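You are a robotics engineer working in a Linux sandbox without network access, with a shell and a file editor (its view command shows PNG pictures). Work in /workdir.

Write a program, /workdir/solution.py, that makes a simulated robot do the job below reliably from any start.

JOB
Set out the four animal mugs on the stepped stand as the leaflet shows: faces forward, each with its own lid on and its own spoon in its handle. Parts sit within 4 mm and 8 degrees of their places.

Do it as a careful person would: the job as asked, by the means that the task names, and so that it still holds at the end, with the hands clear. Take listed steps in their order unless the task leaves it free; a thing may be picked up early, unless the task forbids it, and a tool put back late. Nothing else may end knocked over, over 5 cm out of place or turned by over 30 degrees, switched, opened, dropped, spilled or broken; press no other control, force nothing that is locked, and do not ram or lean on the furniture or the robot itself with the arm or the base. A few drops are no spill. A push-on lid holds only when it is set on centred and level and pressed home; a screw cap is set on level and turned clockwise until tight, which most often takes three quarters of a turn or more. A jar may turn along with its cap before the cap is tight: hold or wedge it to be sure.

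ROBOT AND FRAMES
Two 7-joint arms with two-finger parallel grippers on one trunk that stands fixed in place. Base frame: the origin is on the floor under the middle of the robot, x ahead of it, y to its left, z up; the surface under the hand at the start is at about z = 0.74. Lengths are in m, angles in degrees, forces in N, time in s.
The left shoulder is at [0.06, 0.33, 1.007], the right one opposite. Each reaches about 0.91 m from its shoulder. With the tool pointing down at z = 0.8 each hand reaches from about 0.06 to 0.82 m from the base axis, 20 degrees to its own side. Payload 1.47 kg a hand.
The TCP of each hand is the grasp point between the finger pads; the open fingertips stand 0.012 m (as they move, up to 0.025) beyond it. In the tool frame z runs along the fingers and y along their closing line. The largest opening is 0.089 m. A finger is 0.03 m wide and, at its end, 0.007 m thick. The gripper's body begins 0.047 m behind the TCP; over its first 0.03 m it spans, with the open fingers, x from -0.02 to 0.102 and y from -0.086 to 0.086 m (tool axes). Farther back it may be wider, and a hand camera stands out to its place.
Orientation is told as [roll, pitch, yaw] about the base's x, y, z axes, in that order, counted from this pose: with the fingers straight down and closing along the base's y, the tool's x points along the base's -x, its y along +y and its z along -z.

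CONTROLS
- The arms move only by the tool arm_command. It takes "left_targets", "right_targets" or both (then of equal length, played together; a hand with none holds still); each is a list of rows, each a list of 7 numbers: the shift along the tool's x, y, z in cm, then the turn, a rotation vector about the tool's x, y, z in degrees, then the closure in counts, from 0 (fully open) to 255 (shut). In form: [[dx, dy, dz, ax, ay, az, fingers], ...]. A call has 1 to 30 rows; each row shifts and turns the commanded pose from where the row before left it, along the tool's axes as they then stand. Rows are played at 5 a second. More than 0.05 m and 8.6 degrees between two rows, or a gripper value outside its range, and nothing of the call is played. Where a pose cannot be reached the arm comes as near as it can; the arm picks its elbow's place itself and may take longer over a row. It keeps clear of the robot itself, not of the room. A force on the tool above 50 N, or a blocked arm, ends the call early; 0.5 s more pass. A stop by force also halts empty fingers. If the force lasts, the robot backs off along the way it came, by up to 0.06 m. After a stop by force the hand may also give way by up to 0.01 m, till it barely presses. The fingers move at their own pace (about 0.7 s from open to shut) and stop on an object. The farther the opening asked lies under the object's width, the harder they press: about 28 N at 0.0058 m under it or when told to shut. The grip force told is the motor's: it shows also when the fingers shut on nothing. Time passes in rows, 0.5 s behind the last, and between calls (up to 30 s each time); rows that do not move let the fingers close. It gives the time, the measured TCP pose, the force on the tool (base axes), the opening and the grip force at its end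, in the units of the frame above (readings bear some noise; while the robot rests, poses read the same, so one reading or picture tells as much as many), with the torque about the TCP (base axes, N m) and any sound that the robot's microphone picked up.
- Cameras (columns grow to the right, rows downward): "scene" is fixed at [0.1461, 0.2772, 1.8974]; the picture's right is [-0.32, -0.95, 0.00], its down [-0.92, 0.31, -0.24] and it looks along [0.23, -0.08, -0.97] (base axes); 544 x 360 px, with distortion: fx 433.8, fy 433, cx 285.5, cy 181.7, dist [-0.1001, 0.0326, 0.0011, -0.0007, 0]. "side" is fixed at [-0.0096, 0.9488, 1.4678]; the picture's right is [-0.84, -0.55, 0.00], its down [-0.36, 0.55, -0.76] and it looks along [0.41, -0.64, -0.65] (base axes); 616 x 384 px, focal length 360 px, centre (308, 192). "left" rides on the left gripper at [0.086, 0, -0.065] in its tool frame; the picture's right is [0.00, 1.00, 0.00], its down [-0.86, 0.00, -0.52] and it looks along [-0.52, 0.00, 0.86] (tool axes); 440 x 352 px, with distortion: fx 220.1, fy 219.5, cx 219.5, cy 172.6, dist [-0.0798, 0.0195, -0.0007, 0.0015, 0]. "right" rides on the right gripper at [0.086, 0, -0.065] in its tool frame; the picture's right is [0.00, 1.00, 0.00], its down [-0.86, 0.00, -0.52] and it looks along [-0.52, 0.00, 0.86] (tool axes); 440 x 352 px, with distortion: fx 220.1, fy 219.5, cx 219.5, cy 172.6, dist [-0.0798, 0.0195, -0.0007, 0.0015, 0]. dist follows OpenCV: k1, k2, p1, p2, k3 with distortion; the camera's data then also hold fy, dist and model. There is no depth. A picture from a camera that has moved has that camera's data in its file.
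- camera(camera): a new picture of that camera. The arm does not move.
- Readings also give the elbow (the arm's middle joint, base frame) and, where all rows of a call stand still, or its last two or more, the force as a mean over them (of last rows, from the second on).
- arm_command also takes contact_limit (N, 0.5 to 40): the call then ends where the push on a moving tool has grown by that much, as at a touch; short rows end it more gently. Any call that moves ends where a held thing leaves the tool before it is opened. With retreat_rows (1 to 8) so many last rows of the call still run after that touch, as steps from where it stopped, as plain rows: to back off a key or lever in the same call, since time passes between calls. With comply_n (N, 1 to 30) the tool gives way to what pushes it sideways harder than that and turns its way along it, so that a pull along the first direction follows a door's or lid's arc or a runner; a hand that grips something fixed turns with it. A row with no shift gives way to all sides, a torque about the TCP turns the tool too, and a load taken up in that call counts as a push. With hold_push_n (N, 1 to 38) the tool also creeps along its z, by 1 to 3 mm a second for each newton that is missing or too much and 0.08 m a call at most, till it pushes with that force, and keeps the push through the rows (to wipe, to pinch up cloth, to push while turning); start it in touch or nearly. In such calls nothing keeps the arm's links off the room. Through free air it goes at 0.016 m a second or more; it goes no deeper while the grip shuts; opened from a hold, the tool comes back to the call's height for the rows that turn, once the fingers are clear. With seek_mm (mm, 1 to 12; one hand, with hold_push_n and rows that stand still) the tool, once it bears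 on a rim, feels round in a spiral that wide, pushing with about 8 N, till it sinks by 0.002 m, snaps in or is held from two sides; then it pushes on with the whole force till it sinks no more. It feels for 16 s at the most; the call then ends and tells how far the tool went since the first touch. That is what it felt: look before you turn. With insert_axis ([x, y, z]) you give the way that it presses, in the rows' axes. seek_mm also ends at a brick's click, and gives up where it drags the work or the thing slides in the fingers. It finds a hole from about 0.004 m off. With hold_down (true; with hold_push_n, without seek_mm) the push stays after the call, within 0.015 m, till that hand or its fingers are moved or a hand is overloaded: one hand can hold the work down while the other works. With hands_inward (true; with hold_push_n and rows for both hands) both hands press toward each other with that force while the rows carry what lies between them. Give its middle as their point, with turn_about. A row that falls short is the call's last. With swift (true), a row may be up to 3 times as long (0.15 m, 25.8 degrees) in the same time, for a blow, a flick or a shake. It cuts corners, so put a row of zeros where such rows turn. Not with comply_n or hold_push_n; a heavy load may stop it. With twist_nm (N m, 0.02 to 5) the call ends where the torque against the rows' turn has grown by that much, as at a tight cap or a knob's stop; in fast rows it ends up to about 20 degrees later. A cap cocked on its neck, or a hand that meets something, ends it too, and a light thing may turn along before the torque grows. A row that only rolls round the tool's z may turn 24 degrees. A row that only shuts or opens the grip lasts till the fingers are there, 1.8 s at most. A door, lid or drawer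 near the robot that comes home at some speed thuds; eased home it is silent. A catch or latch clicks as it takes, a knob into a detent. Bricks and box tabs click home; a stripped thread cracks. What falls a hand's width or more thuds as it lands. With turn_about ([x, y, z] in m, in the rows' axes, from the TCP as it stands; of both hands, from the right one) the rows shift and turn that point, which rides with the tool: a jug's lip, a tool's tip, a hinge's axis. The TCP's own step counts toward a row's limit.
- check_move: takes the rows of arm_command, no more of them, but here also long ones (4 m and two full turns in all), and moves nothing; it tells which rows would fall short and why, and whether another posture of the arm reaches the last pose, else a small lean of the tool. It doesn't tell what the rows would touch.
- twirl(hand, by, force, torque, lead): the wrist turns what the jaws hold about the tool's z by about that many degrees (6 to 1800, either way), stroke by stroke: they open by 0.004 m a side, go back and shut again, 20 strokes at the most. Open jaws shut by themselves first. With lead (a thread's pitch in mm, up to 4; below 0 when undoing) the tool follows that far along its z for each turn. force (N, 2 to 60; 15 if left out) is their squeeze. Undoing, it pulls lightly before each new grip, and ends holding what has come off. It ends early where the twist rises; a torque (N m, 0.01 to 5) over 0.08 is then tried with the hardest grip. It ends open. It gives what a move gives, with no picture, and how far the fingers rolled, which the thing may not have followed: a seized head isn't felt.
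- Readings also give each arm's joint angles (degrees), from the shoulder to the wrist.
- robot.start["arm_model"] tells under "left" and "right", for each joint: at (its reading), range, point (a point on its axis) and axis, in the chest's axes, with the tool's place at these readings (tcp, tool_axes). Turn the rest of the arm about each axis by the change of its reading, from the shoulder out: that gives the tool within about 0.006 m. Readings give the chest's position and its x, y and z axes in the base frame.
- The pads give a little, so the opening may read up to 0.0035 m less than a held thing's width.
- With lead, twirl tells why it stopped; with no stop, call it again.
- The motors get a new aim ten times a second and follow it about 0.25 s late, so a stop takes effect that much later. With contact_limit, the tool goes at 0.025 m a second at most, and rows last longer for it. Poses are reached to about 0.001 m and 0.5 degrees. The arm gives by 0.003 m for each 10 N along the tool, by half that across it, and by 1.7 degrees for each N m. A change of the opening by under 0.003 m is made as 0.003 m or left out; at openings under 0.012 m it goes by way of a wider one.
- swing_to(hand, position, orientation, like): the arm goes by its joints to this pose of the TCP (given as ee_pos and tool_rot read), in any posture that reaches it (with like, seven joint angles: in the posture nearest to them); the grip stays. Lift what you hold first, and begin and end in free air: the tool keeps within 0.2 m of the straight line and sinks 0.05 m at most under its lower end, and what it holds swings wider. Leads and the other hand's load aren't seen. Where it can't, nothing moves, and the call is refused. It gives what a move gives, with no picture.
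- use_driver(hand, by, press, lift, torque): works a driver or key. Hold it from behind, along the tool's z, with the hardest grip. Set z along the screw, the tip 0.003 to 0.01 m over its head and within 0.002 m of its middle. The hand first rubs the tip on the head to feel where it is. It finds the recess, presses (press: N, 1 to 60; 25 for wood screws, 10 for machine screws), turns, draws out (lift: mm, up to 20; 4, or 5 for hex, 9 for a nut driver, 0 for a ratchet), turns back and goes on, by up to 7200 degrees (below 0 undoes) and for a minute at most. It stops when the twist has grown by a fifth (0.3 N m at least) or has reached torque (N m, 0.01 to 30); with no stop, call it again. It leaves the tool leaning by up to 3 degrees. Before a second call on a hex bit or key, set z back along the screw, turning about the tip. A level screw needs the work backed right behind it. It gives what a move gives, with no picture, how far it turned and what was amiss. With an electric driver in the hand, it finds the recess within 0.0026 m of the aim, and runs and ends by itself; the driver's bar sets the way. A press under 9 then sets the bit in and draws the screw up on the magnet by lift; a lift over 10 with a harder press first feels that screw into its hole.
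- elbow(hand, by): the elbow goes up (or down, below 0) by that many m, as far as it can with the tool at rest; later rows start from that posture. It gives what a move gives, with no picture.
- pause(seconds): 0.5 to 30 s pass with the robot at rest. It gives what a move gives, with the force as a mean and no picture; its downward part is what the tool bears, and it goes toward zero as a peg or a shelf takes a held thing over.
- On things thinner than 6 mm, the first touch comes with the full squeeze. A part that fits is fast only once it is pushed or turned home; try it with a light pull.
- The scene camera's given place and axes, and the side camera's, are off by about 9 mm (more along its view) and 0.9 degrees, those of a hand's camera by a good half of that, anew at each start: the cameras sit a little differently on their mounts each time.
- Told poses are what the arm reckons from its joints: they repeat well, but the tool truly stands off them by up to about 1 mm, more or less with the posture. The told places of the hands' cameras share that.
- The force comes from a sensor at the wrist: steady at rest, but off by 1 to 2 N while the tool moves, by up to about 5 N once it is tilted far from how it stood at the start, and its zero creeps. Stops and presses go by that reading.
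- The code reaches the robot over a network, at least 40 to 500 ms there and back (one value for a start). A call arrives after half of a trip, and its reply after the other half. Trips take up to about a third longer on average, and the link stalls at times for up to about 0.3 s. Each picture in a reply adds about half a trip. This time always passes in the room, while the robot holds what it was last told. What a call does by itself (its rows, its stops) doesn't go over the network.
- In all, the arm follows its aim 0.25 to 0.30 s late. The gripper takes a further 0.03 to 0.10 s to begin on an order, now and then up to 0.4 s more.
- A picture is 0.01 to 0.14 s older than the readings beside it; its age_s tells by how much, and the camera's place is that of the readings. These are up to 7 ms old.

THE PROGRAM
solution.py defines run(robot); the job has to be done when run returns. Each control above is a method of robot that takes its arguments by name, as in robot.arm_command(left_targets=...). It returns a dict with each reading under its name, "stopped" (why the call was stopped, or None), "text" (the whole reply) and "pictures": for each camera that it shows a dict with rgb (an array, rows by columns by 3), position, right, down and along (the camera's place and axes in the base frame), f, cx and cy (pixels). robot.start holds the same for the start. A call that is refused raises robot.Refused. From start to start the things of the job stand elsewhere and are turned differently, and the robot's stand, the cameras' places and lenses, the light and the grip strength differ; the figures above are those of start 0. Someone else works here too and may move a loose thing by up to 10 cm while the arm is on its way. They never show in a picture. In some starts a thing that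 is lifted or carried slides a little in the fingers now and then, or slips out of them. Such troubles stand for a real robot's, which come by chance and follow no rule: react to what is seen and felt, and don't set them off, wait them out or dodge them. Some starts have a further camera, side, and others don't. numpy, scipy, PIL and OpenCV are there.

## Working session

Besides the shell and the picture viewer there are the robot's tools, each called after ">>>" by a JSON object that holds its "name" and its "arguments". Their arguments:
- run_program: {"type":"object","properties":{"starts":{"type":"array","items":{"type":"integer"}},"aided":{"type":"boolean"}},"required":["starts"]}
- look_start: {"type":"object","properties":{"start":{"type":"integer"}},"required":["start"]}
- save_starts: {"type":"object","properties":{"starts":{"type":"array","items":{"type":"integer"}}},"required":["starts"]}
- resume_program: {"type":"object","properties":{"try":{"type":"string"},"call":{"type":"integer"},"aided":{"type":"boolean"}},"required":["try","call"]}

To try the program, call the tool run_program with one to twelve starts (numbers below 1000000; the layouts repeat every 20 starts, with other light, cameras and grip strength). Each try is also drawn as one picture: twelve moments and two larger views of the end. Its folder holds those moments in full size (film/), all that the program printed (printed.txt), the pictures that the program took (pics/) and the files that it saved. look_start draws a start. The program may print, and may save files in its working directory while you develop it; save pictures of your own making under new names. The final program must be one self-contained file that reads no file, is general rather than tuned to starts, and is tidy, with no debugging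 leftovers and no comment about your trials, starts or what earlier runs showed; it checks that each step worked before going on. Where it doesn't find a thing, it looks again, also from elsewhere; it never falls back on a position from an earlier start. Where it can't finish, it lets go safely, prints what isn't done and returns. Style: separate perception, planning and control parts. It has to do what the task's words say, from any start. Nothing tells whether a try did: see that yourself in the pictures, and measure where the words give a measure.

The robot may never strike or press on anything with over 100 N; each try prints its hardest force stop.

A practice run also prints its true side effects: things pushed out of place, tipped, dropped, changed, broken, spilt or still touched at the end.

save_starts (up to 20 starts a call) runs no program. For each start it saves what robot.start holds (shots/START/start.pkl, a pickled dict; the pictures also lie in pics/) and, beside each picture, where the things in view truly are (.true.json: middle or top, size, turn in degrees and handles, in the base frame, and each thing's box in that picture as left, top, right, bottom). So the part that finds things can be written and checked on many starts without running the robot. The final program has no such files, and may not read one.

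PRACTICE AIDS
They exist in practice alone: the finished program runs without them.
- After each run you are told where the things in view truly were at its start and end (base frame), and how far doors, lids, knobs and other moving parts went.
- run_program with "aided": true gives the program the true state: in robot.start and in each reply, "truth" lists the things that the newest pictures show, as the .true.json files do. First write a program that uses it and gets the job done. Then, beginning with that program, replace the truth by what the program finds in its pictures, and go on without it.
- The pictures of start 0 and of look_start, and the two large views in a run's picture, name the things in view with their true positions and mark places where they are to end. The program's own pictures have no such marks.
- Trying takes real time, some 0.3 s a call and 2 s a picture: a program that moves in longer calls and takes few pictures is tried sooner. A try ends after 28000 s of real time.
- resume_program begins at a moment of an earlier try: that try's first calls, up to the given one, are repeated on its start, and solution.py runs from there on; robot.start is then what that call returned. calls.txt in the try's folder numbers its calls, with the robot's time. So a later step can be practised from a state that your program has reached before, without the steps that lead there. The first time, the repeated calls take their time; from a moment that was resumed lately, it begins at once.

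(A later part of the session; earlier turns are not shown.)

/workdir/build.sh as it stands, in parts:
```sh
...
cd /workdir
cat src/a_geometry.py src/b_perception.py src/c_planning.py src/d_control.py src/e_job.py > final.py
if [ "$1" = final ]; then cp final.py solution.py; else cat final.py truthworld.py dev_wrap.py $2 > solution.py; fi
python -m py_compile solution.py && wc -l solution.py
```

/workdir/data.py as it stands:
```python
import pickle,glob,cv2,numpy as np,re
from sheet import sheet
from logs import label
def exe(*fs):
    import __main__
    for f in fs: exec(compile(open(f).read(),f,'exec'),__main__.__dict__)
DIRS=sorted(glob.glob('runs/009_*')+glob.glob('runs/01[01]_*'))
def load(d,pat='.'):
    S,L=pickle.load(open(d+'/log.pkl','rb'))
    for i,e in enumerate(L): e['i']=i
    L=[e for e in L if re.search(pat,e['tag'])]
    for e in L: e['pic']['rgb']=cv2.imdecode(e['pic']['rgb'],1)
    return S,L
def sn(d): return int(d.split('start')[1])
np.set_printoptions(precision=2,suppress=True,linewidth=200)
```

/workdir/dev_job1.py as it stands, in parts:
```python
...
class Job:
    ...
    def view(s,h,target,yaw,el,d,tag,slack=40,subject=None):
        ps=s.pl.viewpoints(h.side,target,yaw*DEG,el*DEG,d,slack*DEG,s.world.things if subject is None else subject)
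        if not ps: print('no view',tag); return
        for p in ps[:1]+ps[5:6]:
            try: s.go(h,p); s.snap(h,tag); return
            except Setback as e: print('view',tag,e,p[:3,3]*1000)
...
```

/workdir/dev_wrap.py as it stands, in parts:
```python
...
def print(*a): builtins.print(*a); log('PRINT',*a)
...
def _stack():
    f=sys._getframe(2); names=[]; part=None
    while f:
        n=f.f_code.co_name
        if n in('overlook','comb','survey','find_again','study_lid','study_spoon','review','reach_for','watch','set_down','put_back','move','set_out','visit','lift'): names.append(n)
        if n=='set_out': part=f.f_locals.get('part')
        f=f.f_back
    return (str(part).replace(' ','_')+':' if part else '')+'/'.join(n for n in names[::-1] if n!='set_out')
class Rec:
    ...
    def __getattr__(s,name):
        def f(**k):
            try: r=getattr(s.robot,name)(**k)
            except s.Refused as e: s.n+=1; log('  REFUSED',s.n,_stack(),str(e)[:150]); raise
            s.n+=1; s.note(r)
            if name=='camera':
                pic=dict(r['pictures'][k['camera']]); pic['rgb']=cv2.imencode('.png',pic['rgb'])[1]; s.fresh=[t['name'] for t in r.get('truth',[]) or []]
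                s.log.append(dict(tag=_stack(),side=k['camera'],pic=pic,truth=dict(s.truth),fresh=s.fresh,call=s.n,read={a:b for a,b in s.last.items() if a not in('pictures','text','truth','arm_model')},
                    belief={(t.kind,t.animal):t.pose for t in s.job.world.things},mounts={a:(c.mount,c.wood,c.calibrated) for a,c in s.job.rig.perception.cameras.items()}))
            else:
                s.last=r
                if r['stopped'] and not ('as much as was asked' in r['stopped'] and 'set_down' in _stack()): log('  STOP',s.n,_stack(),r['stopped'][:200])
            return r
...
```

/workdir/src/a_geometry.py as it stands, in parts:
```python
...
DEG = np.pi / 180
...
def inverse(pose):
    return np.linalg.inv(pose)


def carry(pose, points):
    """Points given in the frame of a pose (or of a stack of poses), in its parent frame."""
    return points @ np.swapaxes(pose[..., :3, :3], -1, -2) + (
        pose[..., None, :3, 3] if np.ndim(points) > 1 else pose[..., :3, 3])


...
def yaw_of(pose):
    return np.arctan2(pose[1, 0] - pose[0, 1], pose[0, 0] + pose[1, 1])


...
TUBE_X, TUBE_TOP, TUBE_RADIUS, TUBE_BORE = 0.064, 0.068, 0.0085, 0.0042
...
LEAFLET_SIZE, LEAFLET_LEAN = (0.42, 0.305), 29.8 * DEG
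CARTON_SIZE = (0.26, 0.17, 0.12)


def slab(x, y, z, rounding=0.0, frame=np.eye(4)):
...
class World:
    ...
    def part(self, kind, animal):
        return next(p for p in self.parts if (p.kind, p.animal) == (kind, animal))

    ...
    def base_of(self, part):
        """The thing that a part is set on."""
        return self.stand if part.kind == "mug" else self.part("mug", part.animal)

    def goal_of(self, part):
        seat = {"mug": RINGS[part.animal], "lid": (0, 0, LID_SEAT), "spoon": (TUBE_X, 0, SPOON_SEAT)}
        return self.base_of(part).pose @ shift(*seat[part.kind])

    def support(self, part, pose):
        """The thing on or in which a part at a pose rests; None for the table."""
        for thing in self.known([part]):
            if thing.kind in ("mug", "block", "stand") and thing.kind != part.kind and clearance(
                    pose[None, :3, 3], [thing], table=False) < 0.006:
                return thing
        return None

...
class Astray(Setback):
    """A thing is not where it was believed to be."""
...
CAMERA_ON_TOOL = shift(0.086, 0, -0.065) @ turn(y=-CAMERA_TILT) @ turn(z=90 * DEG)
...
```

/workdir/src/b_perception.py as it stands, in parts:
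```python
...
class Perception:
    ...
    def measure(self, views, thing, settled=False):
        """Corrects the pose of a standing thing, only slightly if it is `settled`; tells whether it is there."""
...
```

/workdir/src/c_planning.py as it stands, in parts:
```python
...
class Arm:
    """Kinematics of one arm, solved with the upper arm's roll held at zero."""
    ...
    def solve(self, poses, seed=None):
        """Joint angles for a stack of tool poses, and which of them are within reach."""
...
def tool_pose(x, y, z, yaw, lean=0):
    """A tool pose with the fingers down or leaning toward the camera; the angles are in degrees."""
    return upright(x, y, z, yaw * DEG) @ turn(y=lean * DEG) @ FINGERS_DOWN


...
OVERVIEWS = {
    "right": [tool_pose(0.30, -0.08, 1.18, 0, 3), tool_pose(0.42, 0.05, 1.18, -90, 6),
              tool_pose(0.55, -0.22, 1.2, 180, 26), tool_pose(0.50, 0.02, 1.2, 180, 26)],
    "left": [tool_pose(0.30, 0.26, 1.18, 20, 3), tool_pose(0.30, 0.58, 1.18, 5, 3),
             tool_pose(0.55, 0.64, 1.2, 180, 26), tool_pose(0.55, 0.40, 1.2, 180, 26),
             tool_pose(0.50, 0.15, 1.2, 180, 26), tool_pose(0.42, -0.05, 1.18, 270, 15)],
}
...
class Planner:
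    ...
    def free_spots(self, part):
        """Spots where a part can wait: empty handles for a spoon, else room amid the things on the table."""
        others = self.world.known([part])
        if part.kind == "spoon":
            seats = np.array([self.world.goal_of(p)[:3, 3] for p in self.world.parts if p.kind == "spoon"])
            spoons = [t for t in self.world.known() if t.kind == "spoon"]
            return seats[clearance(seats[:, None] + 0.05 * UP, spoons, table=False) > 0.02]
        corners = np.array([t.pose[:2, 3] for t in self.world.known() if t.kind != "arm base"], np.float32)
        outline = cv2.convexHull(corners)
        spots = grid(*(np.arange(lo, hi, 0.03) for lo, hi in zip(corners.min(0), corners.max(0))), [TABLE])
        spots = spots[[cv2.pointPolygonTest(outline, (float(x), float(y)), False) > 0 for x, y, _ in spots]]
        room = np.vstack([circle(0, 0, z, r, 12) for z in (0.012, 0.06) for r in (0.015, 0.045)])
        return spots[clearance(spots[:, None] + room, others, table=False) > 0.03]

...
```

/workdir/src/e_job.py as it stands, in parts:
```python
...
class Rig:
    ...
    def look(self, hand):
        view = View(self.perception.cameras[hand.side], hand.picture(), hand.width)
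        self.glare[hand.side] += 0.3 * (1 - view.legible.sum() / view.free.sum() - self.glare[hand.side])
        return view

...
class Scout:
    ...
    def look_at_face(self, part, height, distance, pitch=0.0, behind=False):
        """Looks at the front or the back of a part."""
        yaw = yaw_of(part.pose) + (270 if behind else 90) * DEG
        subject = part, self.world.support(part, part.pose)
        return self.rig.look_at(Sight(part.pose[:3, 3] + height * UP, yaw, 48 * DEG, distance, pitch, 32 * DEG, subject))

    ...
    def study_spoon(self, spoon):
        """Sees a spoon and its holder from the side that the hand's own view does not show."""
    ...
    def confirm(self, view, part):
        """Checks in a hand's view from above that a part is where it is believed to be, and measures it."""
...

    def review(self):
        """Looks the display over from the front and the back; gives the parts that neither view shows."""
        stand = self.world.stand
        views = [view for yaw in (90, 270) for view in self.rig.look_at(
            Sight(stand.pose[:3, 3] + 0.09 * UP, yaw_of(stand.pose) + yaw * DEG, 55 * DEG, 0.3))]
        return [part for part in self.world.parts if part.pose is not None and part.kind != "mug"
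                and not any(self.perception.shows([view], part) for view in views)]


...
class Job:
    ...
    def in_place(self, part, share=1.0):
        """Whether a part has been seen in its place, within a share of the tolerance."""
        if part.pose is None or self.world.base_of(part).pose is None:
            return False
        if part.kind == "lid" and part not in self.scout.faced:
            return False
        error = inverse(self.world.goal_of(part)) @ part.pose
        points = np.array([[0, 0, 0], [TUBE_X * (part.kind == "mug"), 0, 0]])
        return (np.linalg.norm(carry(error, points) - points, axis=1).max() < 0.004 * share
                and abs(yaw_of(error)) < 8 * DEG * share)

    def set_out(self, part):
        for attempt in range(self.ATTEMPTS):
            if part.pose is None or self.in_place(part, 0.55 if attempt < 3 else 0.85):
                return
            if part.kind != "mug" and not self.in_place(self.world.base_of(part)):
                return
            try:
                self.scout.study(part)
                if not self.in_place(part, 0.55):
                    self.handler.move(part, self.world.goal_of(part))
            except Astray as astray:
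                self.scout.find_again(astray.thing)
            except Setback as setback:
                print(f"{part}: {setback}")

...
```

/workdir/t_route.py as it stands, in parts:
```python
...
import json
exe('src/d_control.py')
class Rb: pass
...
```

```bash
cd /workdir; cat runs/012_start200/dev.txt | cut -c1-210; grep -v "^  n" runs/012_start201/dev.txt | cut -c1-700
```

```text
  n34 p8 find_missing(9) still missing: []
  n62 p16 measure block ok m0.44 d[-0.2  0.2 -0.1] err[ 0.4  0.6 -0.   0.1]
  n62 p16 find_missing(17) still missing: []
survey n62 p16 glare {'left': 0.0, 'right': 0.0} [array([-0.2, -0.6, -4.7, -0.1, -0.1,  0.1]), array([-3.2, -4.4,  1.2, -0.9, -0.1, -0.1])]
    frog mug err[ 0.8  1.  -0.  -1.7] | bunny mug err[ 0.9 -1.   0.   0.7] | koala mug err[-0.8 -0.1 -0.   0.9] | fox mug err[ 0.6 -0.7 -0.   0.5] | frog lid err[   1.    -0.4    0.  -179.6] | bunny lid err[-0.
frog mug left grasp[   0.    0. -170.] cost1.2 t 139.5
  n68 p17 measure frog mug ok m0.59 d[ 0.  -1.9  2.2] err[ 0.7 -0.9 -0.   0.4]
  n71 p18 measure frog mug ok m0.64 d[-0.7 -0.3 -0.1] err[ 0.  -1.2  0.   0.3]
  n78 p19 held frog mug m0.65 d[ 0.7 -0.2  0.3 -0.   0.1  0.2] togoal[ 0.5 -0.4 30.1 -0.1  0.1  0.4] err[ 0.1 -0.5  0.1 -0.5]
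  n78 p19 shows stand ok m0.78 err[0.4 0.  0.  0.1]
  n82 p20 held frog mug m0.72 d[-0.5 -0.2 -0.5 -0.1  0.4 -0. ] togoal[ 0.1  0.   0.4  0.2  0.1 -0.1] err[-0.2 -0.4  0.4  0. ]
  n86 p21 measure frog mug ok m0.65 d[0.1 0.3 0. ] err[-0.1 -0.2  0.   0.1]
  n86 p21 placed frog mug togoal[ 0.2  0.3 -0.  -0.1]
bunny mug left grasp[   0.    0. -170.] cost0.2 t 185.1
  n89 p22 measure bunny mug ok m0.71 d[-0.4 -0.1 -0.3] err[ 0.4 -1.1  0.   0.4]
  n92 p23 measure bunny mug ok m0.60 d[-0.5 -0.1 -0.3] err[-0.1 -1.2  0.   0.1]
  n99 p24 held bunny mug m0.57 d[ 0.1 -0.3 -0.3  0.1  0.2  0.2] togoal[ 0.1 -0.5 29.8  0.3  0.2 -0. ] err[-0.1 -0.1 -0.2  0.1]
  n99 p24 shows stand ok m0.68 err[0.4 0.  0.  0.1]
  n103 p25 held bunny mug m0.60 d[-0.   0.4  0.2  0.1  0.   0. ] togoal[-0.1  0.6  0.7 -0.1 -0.1 -0. ] err[-0.4  0.1  0.7  0.1]
  n107 p26 measure bunny mug ok m0.56 d[-0.3 -0.3  0.3] err[ 0.3 -0.3  0.   0.4]
  n107 p26 placed bunny mug togoal[-0.4  0.3  0.   0.2]
koala mug left grasp[  0.   0. 140.] cost0.8 t 217.4
  n110 p27 measure koala mug ok m0.58 d[ 0.8  0.2 -0.5] err[-0.1  0.1  0.   0.3]
  n113 p28 measure koala mug ok m0.61 d[-0.3  0.2  0. ] err[-0.3  0.3  0.   0.4]
  n120 p29 held koala mug m0.59 d[-0.7 -1.1 -0.3  0.2 -0.1  0.1] togoal[-0.6 -0.6 30.   0.2 -0.2  0.2] err[-0.6 -0.   0.   0.3]
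  n120 p29 shows stand ok m0.77 err[0.4 0.  0.  0.1]
  n124 p30 held koala mug m0.64 d[ 0.7  0.4  0.3  0.1 -0.1 -0.1] togoal[ 0.7  0.8  0.7  0.   0.  -0.4] err[-0.4  0.3  0.7 -0.2]
  n128 p31 measure koala mug ok m0.56 d[-0.   0.   0.1] err[-0.4 -0.7  0.  -0.1]
  n128 p31 placed koala mug togoal[ 0.7  0.8 -0.  -0.3]
fox mug left grasp[   0.  -12. -140.] cost1.9 t 252.8
  n133 p32 measure fox mug ok m0.60 d[-0.2  0.3 -0.9] err[ 0.4 -0.5 -0.  -0.4]
  n136 p33 measure fox mug ok m0.58 d[-0.3 -0.7  0.3] err[ 0.1 -1.2  0.  -0.2]
  n143 p34 held fox mug m0.52 d[ 0.3  0.1  0.2 -0.4  0.3  0.1] togoal[ 0.6  0.3 30.6 -0.3  0.3  0.1] err[ 0.6 -0.2  0.6  0.2]
  n143 p34 shows stand ok m0.72 err[0.4 0.  0.  0.1]
  n147 p35 held fox mug m0.55 d[-0.1 -0.   0.4 -0.1  0.4 -0.2] togoal[-0.1  0.1  1.  -0.1  0.3 -0.2] err[-0.1 -0.4  1.  -0. ]
  n151 p36 measure fox mug ok m0.54 d[-0.3 -0.4  0.1] err[-0.4  0.2  0.   0. ]
  n151 p36 placed fox mug togoal[-0.4 -0.2  0.  -0.1]
  n155 p37 measure frog lid ok m0.61 d[ 0.1 -0.2  0.2] err[   0.9   -0.2    0.  -179.5]
  n155 p37 marks frog lid [-0.0, None]
  n159 p38 measure frog lid ok m0.55 d[ 0.8  0.  -1.1] err[  0.1  -0.2   0.  179.5]
  n159 p38 marks frog lid [0.12, 1.54]
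frog lid left grasp[  0.   0. 180.] cost0.0 t 301.9
  n163 p39 measure frog lid ok m0.52 d[ 0.3 -0.3  0.1] err[ 0.4 -0.5  0.  -0.4]
  n166 p40 measure frog lid ok m0.58 d[-0.1 -0.3  2.9] err[ 0.3 -0.8  0.   2.4]
  n172 p41 held frog lid m0.52 d[ 0.1  0.1  0.   0.3  1.4 -0.8] togoal[ 1.1 -0.1 44.8  0.3  1.3 -0.6] err[ 0.5 -0.6 -0.2  1.5]
  n172 p41 measure frog mug ok m0.54 d[-0.   0.1  0. ] err[-0.1 -0.   0.   0.1]
  n176 p42 held frog lid m0.41 d[-0.8  0.1  0.3  0.5 -0.4  0.3] togoal[-0.7 -0.   0.5  0.3 -0.1  0.2] err[-0.3 -0.4  0.5  1.2]
  n180 p43 measure frog lid ok m0.40 d[0.6 0.4 1.1] err[0.3 0.  0.  2.3]
  n180 p43 placed frog lid togoal[-0.1  0.4 -0.   1.3]
  n184 p44 measure bunny lid ok m0.58 d[-0.4  0.  -0.6] err[-1.2 -0.1  0.  -1. ]
  n184 p44 marks bunny lid [1.24, None]
  n188 p45 measure bunny lid ok m0.66 d[ 1.6 -0.3  0.7] err[ 0.3 -0.4  0.  -0.4]
  n188 p45 marks bunny lid [1.1, 0.06]
bunny lid left grasp[0. 0. 0.] cost0.0 t 349.7
  n192 p46 measure bunny lid ok m0.60 d[-0.6  0.4 -0.1] err[-0.3 -0.   0.  -0.5]
  n195 p47 measure bunny lid ok m0.63 d[ 0.3  0.3 -0.1] err[-0.   0.3  0.  -0.6]
  n202 p48 held bunny lid m0.51 d[-0.3 -0.   0.6 -0.2 -0.3 -0.3] togoal[ 0.   0.9 45.7 -0.1 -0.2 -0.4] err[-1.1  0.4  0.7  0. ]
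  n202 p48 measure bunny mug ok m0.45 d[0.4 1.2 0. ] err[0.7 0.9 0.  0.4]
  n206 p49 held bunny lid m0.38 d[ 0.7  0.1 -0.5 -0.   0.6 -0.1] togoal[ 0.9 -0.1  0.4  0.1  0.4  0.1] err[ 0.   0.5  0.4 -0.5]
  n210 p50 measure bunny lid ok m0.35 d[ 0.3 -0.1 -5.6] err[ 0.3  0.5  0.  -6.2]
  n210 p50 placed bunny lid togoal[ 1.1 -0.2  0.  -5.6]
bunny lid left grasp[  0.   0. 180.] cost0.0 t 384.9
  n213 p51 measure bunny lid ok m0.47 d[-0.4 -0.8  5.8] err[-0.2 -0.3  0.  -0.3]
  n216 p52 measure bunny lid ok m0.51 d[-0.1 -0.3  0.5] err[-0.3 -0.6  0.   0.2]
  n221 p53 held bunny lid m0.61 d[ 0.8  0.   0.4  0.3 -0.7  0.3] togoal[ 0.6 -0.1 45.5  0.3 -0.7  0.4] err[ 0.8 -0.4  0.5  0.8]
  n221 p53 measure bunny mug ok m0.51 d[-0.4 -1.4  0. ] err[ 0.3 -0.4  0.   0.4]
  n225 p54 held bunny lid m0.53 d[-0.2  0.1  0.2  0.2 -0.4  0.1] togoal[-0.4 -0.1  1.   0.1 -0.4 -0.2] err[ 0.3 -0.8  1.   0.2]
  n229 p55 measure bunny lid ok m0.44 d[-0.1  0.5 -0.9] err[ 0.3 -0.3  0.  -0.6]
  n229 p55 placed bunny lid togoal[-0.5  0.4  0.  -1. ]
  n235 p56 measure koala lid ok m0.61 d[ 0.7 -0.9  0.1] err[  -0.8    1.4   -0.  -179.5]
  n235 p56 marks koala lid [0.21, None]
  n239 p57 measure koala lid ok m0.62 d[-0.9 -0.1  0.2] err[   0.1    1.5    0.  -179.3]
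  n239 p57 marks koala lid [0.18, 0.98]
koala lid right grasp[0. 0. 0.] cost0.0 t 436.1
  n245 p58 measure koala lid ok m0.56 d[-0.4 -0.3 -0.1] err[-0.4  1.2  0.   0.6]
  n248 p59 measure koala lid ok m0.70 d[-0.   0.2 -0.1] err[-0.4  1.4  0.   0.5]
  n255 p60 held koala lid m0.62 d[-0.1 -0.1  0.1 -0.2  0.6 -0.2] togoal[-0.2 -0.2 44.9 -0.2  0.4 -0.3] err[-0.1  0.8 -0.1 -0.5]
  n255 p60 measure koala mug ok m0.65 d[0.4 1.2 0. ] err[ 0.   0.6  0.  -0.1]
  n259 p61 held koala lid m0.54 d[-0.9  0.2  2.   1.4 -0.1  0.1] togoal[-0.9  0.5  2.2  1.4  0.2  0.3] err[-0.3  1.8  2.2  0.1]
  n263 p62 measure koala lid ok m0.44 d[ 1.2 -0.6 -0.2] err[ 0.8  1.2  0.  -0. ]
  n263 p62 placed koala lid togoal[ 0.3 -0.   0.   0.1]
  n267 p63 measure fox lid ok m0.64 d[ 0.3  0.  -0.2] err[   0.6    0.8   -0.  -180. ]
  n267 p63 marks fox lid [-0.1, None]
  n271 p64 measure fox lid ok m0.56 d[-0.3  0.1 -0. ] err[   0.8    0.7    0.  -180. ]
  n271 p64 marks fox lid [-0.09, 1.46]
fox lid left grasp[  0.   0. 180.] cost1.0 t 487.1
  n280 p65 measure fox lid ok m0.60 d[-0.7 -0.3 -0.5] err[ 0.2  0.4  0.  -0.5]
  n283 p66 measure fox lid ok m0.62 d[-0.1 -0.2  0.5] err[0.1 0.2 0.  0. ]
  n290 p67 held fox lid m0.55 d[-0.2 -0.4 -0.1 -0.6  0.9  0.4] togoal[ 0.1 -0.8 45.3 -0.6  1.2  0.5] err[0.2 0.1 0.3 0.6]
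  n290 p67 measure fox mug ok m0.58 d[-0.2  0.2 -0. ] err[-0.6  0.4  0.   0. ]
  n294 p68 held fox lid m0.54 d[-0.  -0.   0.6  0.6 -0.7 -0.8] togoal[-0.4  0.9  1.   0.7 -1.  -0.8] err[ 0.5 -0.   1.   0.2]
  n298 p69 measure fox lid ok m0.47 d[-0.4 -0.1  0.4] err[ 0.1 -0.1  0.   0.6]
  n298 p69 placed fox lid togoal[-0.8  0.8 -0.  -0.4]
  n302 p70 measure block ok m0.39 d[-0.3 -1.   0. ] err[ 0.1 -0.4 -0.   0.1]
  n302 p70 shows frog spoon ok m0.51 g0.92 err[ 0.1 -0.9 -0.   0.1]
frog spoon left grasp[0. 0. 0.] cost0.8 t 538.3
  n306 p71 shows block ok m0.49 err[ 0.1 -0.4 -0.   0.1]
  n309 p72 shows block ok m0.55 err[ 0.1 -0.4 -0.   0.1]
  n316 p73 held frog spoon m0.44 d[ 0.  -0.6  2.  -0.2 -0.  -0. ] togoal[ 0.2 -0.3 80.2 -0.1 -0.1  0.1] err[0.5 0.7 2.2 0.2]
  n316 p73 measure frog mug ok m0.38 d[ 0.4  0.5 -0. ] err[0.2 0.5 0.  0.1]
  n320 p74 held frog spoon m0.04 d[-0.  0.  0.  0.  0.  0.] togoal[-0.1 -0.4  1.8 -0.1 -0.2  0.1] err[0.5 1.1 1.8 0.2]
  n327 p75 measure frog mug ok m0.35 d[ 0.1 -1.3 -0. ] err[ 0.3 -0.9  0.   0.1]
  n327 p75 shows frog spoon ok m0.39 g0.89 err[ 0.8 -0.   0.   0.1]
  n327 p75 placed frog spoon togoal[-0.  0.  0. -0.]
  n330 p76 measure block ok m0.41 d[-0.1 -0.7 -0.6] err[ 0.  -0.1 -0.   0.5]
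  n330 p76 shows bunny spoon ok m0.24 g0.94 err[ 0.  -1.5 -0.   0.5]
bunny spoon left grasp[0. 0. 0.] cost0.6 t 590.6
  n334 p77 shows block ok m0.43 err[ 0.  -0.1 -0.   0.5]
  n337 p78 shows block ok m0.49 err[ 0.  -0.1 -0.   0.5]
  n344 p79 held bunny spoon m0.47 d[ 0.  -0.7  1.2 -0.5 -0.   0. ] togoal[ 0.   0.1 79.8 -0.4 -0.1 -0.1] err[-0.3  1.3  1.8  0.3]
  n344 p79 measure bunny mug ok m0.40 d[ 0.1  0.7 -0. ] err[0.3 0.3 0.  0.4]
  n348 p80 held bunny spoon m0.07 d[-0.  0.  0. -0. -0.  0.] togoal[ 0.2  0.2  1.3  0.1  0.2 -0.1] err[0.2 0.7 1.3 0.3]
  n355 p81 measure bunny mug ok m0.34 d[ 0.2 -0.4 -0. ] err[ 0.6 -0.1  0.   0.4]
  n355 p81 shows bunny spoon ok m0.24 g0.91 err[0.1 1.1 0.  0.4]
  n355 p81 placed bunny spoon togoal[0. 0. 0. 0.]
  n359 p82 measure block ok m0.43 d[-0.2 -1.4  0.6] err[-0.2  0.5 -0.   0.1]
  n359 p82 shows koala spoon ok m0.44 g0.74 err[-0.2 -2.2 -0.   0.1]
koala spoon left grasp[  0.   0. 180.] cost1.1 t 647.3
  n363 p83 shows block ok m0.58 err[-0.2  0.5 -0.   0.1]
  n366 p84 shows block ok m0.60 err[-0.2  0.5 -0.   0.1]
  n373 p85 held koala spoon m0.44 d[-0.   0.1  1.3 -0.1  0.  -0. ] togoal[-0.4  0.7 79.7  0.  -0.1 -0.1] err[ 0.  -0.1  1.7 -0.2]
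  n373 p85 measure koala mug ok m0.50 d[-0.  -0.9 -0. ] err[-0.  -0.4  0.  -0.2]
  n377 p86 held koala spoon m0.06 d[ 0.  0.  0.  0.  0. -0.] togoal[ 1.1  0.2  0.9  0.1 -0.3 -0.1] err[ 0.3  0.4  1.9 -0.2]
  n384 p87 measure koala mug ok m0.37 d[-0.6  0.4  0. ] err[-0.6 -0.3  0.   0.9]
  n384 p87 shows koala spoon ok m0.29 g0.88 err[-0.1  1.7  0.   0.9]
  n384 p87 placed koala spoon togoal[ 0.  0. -0.  0.]
  n387 p88 measure block ok m0.45 d[ 0.  -0.4  0.3] err[-0.2  0.1 -0.   0.4]
  n387 p88 shows fox spoon ok m0.56 g0.84 err[-0.2 -1.4 -0.   0.4]
fox spoon left grasp[0. 0. 0.] cost0.6 t 691.4
  n391 p89 shows block ok m0.54 err[-0.2  0.1 -0.   0.4]
  n394 p90 shows block ok m0.61 err[-0.2  0.1 -0.   0.4]
  n401 p91 held fox spoon m0.44 d[ 0.  -0.9  1.2 -0.7 -0.   0. ] togoal[-0.5 -0.6 79.5 -0.6 -0.2 -0.3] err[0.2 0.2 1.5 0.8]
  n401 p91 measure fox mug ok m0.47 d[-0.6  0.9 -0. ] err[-1.1  1.3  0.   0. ]
  n405 p92 held fox spoon m0.12 d[ 0.  0.  0. -0. -0. -0.] togoal[-0.1  1.1  1.3 -0.2  0.1  0.2] err[0.4 0.4 1.3 0.3]
  n412 p93 measure fox mug ok m0.40 d[ 1.1 -0.6 -0. ] err[-0.1  0.3  0.  -2. ]
  n412 p93 shows fox spoon ok m0.42 g0.66 err[ 1.4 -1.5  0.   0. ]
  n412 p93 placed fox spoon togoal[0. 0. 0. 0.]
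  n418 p95 shows frog lid ok m0.37 g0.98 err[ 0.7 -0.8  0.   3.3]
  n418 p95 shows bunny lid ok m0.44 g0.96 err[ 0.6 -0.   0.   0.3]
  n418 p95 shows koala lid FAIL m0.28 g0.99 err[ 1.2 -0.3  0.   1. ]
  n418 p95 shows koala lid ok m0.43 g0.95 err[ 1.2 -0.3  0.   1. ]
  n418 p95 shows fox lid ok m0.42 g0.82 err[ 0.6  0.2  0.  -1.4]
  n418 p95 shows frog spoon FAIL m0.00 g0.50 err[ 0.8 -0.   0.   0.1]
  n418 p95 shows frog spoon ok m0.42 g0.81 err[ 0.8 -0.   0.   0.1]
  n418 p95 shows bunny spoon ok m0.26 g0.94 err[0.1 1.1 0.  0.4]
  n418 p95 shows koala spoon ok m0.27 g0.60 err[-0.1  1.7  0.   0.9]
  n418 p95 shows fox spoon ok m0.27 g0.50 err[ 1.4 -1.5  0.   0. ]
PRINT All parts are in their places.
end n421 p95 t 757.7 cpu 57
TRUE frog mug [ 0.6  0.6  0.  -0. ] | bunny mug [-0.5  0.4  0.  -0. ] | koala mug [ 1.6  1.9  0.  -1. ] | fox mug [ 0.5 -0.3  0.   2. ] | frog lid [-0.5  0.3  0.  -2. ] | bunny lid [-0.5  0.3  0.  -1. ] | koala
survey n62 p16 glare {'left': 0.0, 'right': 0.0} [array([ 6.9,  2.1,  1.1,  0. , -0.4,  0.5]), array([2.8, 1.3, 4.2, 0. , 0.2, 0.6])]
    frog mug err[-0.3  0.3 -0.   0.7] | bunny mug err[-0.5  0.3 -0.   0.2] | koala mug err[-1.1 -0.7  0.  -0.6] | fox mug err[-0.7  0.   0.  -1.5] | frog lid err[  0.    0.1   0.  179.8] | bunny lid err[-0.8  0.4 -0.  -0.4] | koala lid err[   0.1   -0.3    0.  -179.9] | fox lid err[-0.3  0.1 -0.  -0.3] | frog spoon err[-0.5 -1.3 -0.  -0.2] | bunny spoon err[-0.4 -0.5 -0.  -0.2] | koala spoon err[-0.3 -0.6 -0.  -0.2] | fox spoon err[-0.5 -0.4 -0.  -0.2] | stand err[0.1 0.  0.  0.4] | block err[-0.4 -0.3 -0.  -0.2] | leaflet err[-0.4 -1.   0.  -0.5]
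frog mug left grasp[  0.   0. 160.] cost1.3 t 119.0
bunny mug left grasp[   0.  -12. -130.] cost1.8 t 159.5
koala mug left grasp[  0.   0. 140.] cost0.8 t 185.4
fox mug left grasp[   0.    0. -140.] cost0.8 t 215.9
frog lid left grasp[  0.   0. 180.] cost0.0 t 255.0
bunny lid left grasp[  0.   0. 180.] cost0.0 t 296.6
koala lid left grasp[  0.   0. 180.] cost0.0 t 335.1
fox lid left grasp[  0.  12. 180.] cost1.4 t 373.1
frog spoon left grasp[  0.   0. 180.] cost1.3 t 405.0
bunny spoon left grasp[  0.   0. 180.] cost1.4 t 442.6
koala spoon left grasp[ 0. -6.  0.] cost1.1 t 480.4
fox spoon left grasp[0. 0. 0.] cost0.6 t 525.4
PRINT All parts are in their places.
end n392 p90 t 579.9 cpu 56
TRUE frog mug [-0.   1.4  0.   1. ] | bunny mug [-0.5  0.6  0.  -0. ] | koala mug [ 1.9  0.3  0.  -0. ] | fox mug [ 0.4 -0.8  0.  -0. ] | frog lid [ 1.4 -0.6  0.   0. ] | bunny lid [ 0.5  1.2  0.  -0. ] | koala lid [-0.5  0.3  0.  -0. ] | fox lid [-0.5  0.3  0.  -1. ] | frog spoon [-0.2  1.  -0.  -1. ] | bunny spoon [ 0.6 -0.3 -0.  -0. ] | koala spoon [-0.3  0.8  0.  -0. ] | fox spoon [-0.4 -0.2  0.  -0. ]
```

```bash
cd /workdir; export OMP_NUM_THREADS=1 OPENBLAS_NUM_THREADS=1
cat > t_p.py <<'E'
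from pv import *
S=pickle.load(open('shots/0/start.pkl','rb'))
arms={s:Arm(S['arm_model'][s],np.array(S['chest position'])) for s in('left','right')}
for a in [(0.42,-0.05,1.18,270,15),(0.42,0.0,1.18,270,6),(0.40,-0.05,1.18,180,26),(0.42,-0.05,1.18,130,26),(0.36,-0.05,1.18,-40,0),(0.4,0.0,1.18,-60,0),(0.4,0.0,1.18,-70,-8),(0.42,-0.05,1.18,140,20)]:
    T=tool_pose(*a); q,ok=arms['left'].solve(T[None]); C=T@CAMERA_ON_TOOL; hit=C[:3,3]+C[:3,2]*(0.74-C[2,3])/C[2,2]
    print(a,ok,np.degrees(q).round(),hit)
for s in OVERVIEWS:
  for T in OVERVIEWS[s]:
    C=T@CAMERA_ON_TOOL; print(s,C[:3,3],C[:3,3]+C[:3,2]*(0.74-C[2,3])/C[2,2],np.degrees(arms[s].solve(T[None])[0]).round())
E
python t_p.py
```

```text
(0.42, -0.05, 1.18, 270, 15) [False] [[ 52.  43.   0.  17. -12. 132. 135.]] [ 0.42 -0.14  0.74]
(0.42, 0.0, 1.18, 270, 6) [ True] [[ 45.  12.   0.  66.  -4. 106. 134.]] [ 0.42 -0.16  0.74]
(0.4, -0.05, 1.18, 180, 26) [ True] [[ 58.  -4.   0.  94. -22.  77.  60.]] [ 0.4  -0.05  0.74]
(0.42, -0.05, 1.18, 130, 26) [ True] [[ 46. -10.   0. 102.   2.  62.  -5.]] [ 0.42 -0.05  0.74]
(0.36, -0.05, 1.18, -40, 0) [ True] [[  52.    6.    0.   74.   -0.  100. -168.]] [ 0.53 -0.19  0.74]
(0.4, 0.0, 1.18, -60, 0) [ True] [[ 44.   4.   0.  77.  -0.  99. 164.]] [ 0.51 -0.19  0.74]
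(0.4, 0.0, 1.18, -70, -8) [ True] [[ 42.  -3.   0.  87.   4.  89. 152.]] [ 0.5  -0.29  0.74]
(0.42, -0.05, 1.18, 140, 20) [ True] [[48. -5.  0. 94. -3. 71.  8.]] [ 0.39 -0.02  0.74]
right [ 0.22 -0.08  1.25] [ 0.49 -0.08  0.74] [[  45.  -19.    0.  101.    2.  101. -135.]]
right [0.42 0.13 1.25] [ 0.42 -0.11  0.74] [[ 44.  10.   0.  70.   4.  95. -45.]]
right [ 0.6  -0.22  1.3 ] [ 0.55 -0.22  0.74] [[ 16. -12.   0. 101.  -7.  66.  17.]]
right [0.55 0.02 1.3 ] [0.5  0.02 0.74] [[ 46.   4.   0.  81. -19.  76.  47.]]
left [0.22 0.23 1.25] [0.48 0.32 0.74] [[  14.  -36.    0.  113.    2.  106. -145.]]
left [0.22 0.57 1.25] [0.49 0.6  0.74] [[-45. -19.   0. 100.  -2. 101. 140.]]
left [0.6  0.64 1.3 ] [0.55 0.64 0.74] [[-38.   6.   0.  79.  16.  74. -40.]]
left [0.6 0.4 1.3] [0.55 0.4  0.74] [[-10. -14.   0. 103.   5.  66. -11.]]
left [0.55 0.15 1.3 ] [0.5  0.15 0.74] [[ 28. -16.   0. 104. -13.  69.  30.]]
left [0.42 0.02 1.27] [ 0.42 -0.14  0.74] [[ 52.  43.   0.  17. -12. 132. 135.]]
```

```bash
cd /workdir; export OMP_NUM_THREADS=1 OPENBLAS_NUM_THREADS=1
cat > ed.py <<'E'
def sub(path, old, new):
    path={'A':'src/a_geometry.py','B':'src/b_perception.py','C':'src/c_planning.py','D':'src/d_control.py','E':'src/e_job.py'}.get(path,path)
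    s=open('/workdir/'+path).read()
    assert s.count(old)==1, (path, old, s.count(old))
    open('/workdir/'+path,'w').write(s.replace(old,new))
def between(path,a,b):
    path={'A':'src/a_geometry.py','B':'src/b_perception.py','C':'src/c_planning.py','D':'src/d_control.py','E':'src/e_job.py'}.get(path,path)
    s=open('/workdir/'+path).read(); i=s.index(a); return s[i:s.index(b,i+1)] if b else s[i:]
E
python - <<'E'
from ed import *
sub('C','tool_pose(0.42, -0.05, 1.18, 270, 15)','tool_pose(0.42, -0.05, 1.18, 130, 26)')
sub('A','''    def support(self, part, pose):''','''    def misfit(self, part):
        """How far a part is from its place, as a share of what is allowed; a mug's handle counts too."""
        if part.pose is None or self.base_of(part).pose is None:
            return np.inf
        error = inverse(self.goal_of(part)) @ part.pose
        points = np.array([[0, 0, 0], [TUBE_X * (part.kind == "mug"), 0, 0]])
        return max(np.linalg.norm(carry(error, points) - points, axis=1).max() / 0.004, abs(yaw_of(error)) / (8 * DEG))

    def support(self, part, pose):''')
sub('A','CARTON_SIZE = (0.26, 0.17, 0.12)\n','CARTON_SIZE = (0.26, 0.17, 0.12)\nNEAT = 0.55  # the share of the allowed error up to which a part is left as it is\n')
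sub('E',between('E','        if part.pose is None or self.world.base_of(part).pose is None:','    def set_out'),'''        return self.world.misfit(part) < share and (part.kind != "lid" or part in self.scout.faced)

''')
sub('E','0.55 if attempt < 3','NEAT if attempt < 3')
sub('E','self.in_place(part, 0.55)','self.in_place(part, NEAT)')
sub('E','''        if part.kind == "spoon":
            self.scout.study_spoon(part)
        else:
            self.scout.confirm(self.rig.look(hand), part)
''','''        self.scout.verify(hand, part)
''')
sub('E','''    def review(self):''','''    def verify(self, hand, part):
        """Measures a part that a hand has just set down; where it seems off, with a second view."""
        if part.kind == "spoon":
            self.study_spoon(part)
            return
        views = [self.rig.look(hand)]
        if not self.perception.measure(views, part) or self.world.misfit(part) > NEAT:
            views += self.look_at_face(part, 0.04, 0.2, 10 * DEG)
            if not self.perception.measure(views, part):
                raise Astray(part)

    def review(self):''')
sub('dev_wrap.py',"belief={","aim=s.job.rig.hands[k['camera']].aim,belief={")
sub('dev_wrap.py',"'visit','lift')","'verify','lift')")
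E
./build.sh; python t_route.py
```

```text
1834 solution.py
0 [(1.081, 0.06), (1.022, 0.06)] True ; 1 [(1.052, 0.06), (1.062, 0.06)] True ; 10 [(1.079, 0.06), (1.026, 0.06)] False ; 1005 [(1.091, 0.06), (1.061, 0.06)] False ; 1010 [(0.988, 0.06), (1.007, 0.06)] False ; 11 [(0.991, 0.06), (1.009, 0.06)] True ; 12 [(1.037, 0.06), (1.075, 0.06)] True ; 123456 [(1.012, 0.06), (0.997, 0.06)] False ; 13 [(1.006, 0.06), (1.014, 0.06)] True ; 14 [(1.062, 0.06), (0.961, 0.06)] True ; 15 [(1.007, 0.06), (1.025, 0.06)] True ; 16 [(1.033, 0.06), (0.988, 0.06)] True ; 17 [(1.032, 0.06), (1.055, 0.06)] True ; 18 [(1.07, 0.06), (1.068, 0.06)] False ; 19 [(1.037, 0.06), (1.055, 0.06)] True ; 2 [(1.017, 0.06), (1.057, 0.06)] True ; 20 [(1.086, 0.06), (1.016, 0.06)] True ; 21 [(1.018, 0.06), (1.085, 0.06)] True ; 25 [(0.997, 0.06), (1.053, 0.06)] True ; 3 [(1.057, 0.06), (1.065, 0.06)] True ; 30 [(1.046, 0.06), (0.99, 0.06)] False ; 4 [(1.043, 0.06), (1.004, 0.06)] True ; 5 [(1.058, 0.06), (1.019, 0.06)] False ; 50 [(1.01, 0.06), (1.011, 0.06)] False ; 6 [(1.006, 0.06), (1.009, 0.06)] True ; 7 [(1.071, 0.06), (1.022, 0.06)] True ; 70 [(1.009, 0.06), (1.011, 0.06)] False ; 8 [(1.089, 0.06), (1.022, 0.06)] True ; 9 [(1.006, 0.06), (0.994, 0.06)] True ; 999999 [(1.089, 0.06), (1.005, 0.06)] True ; 
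```

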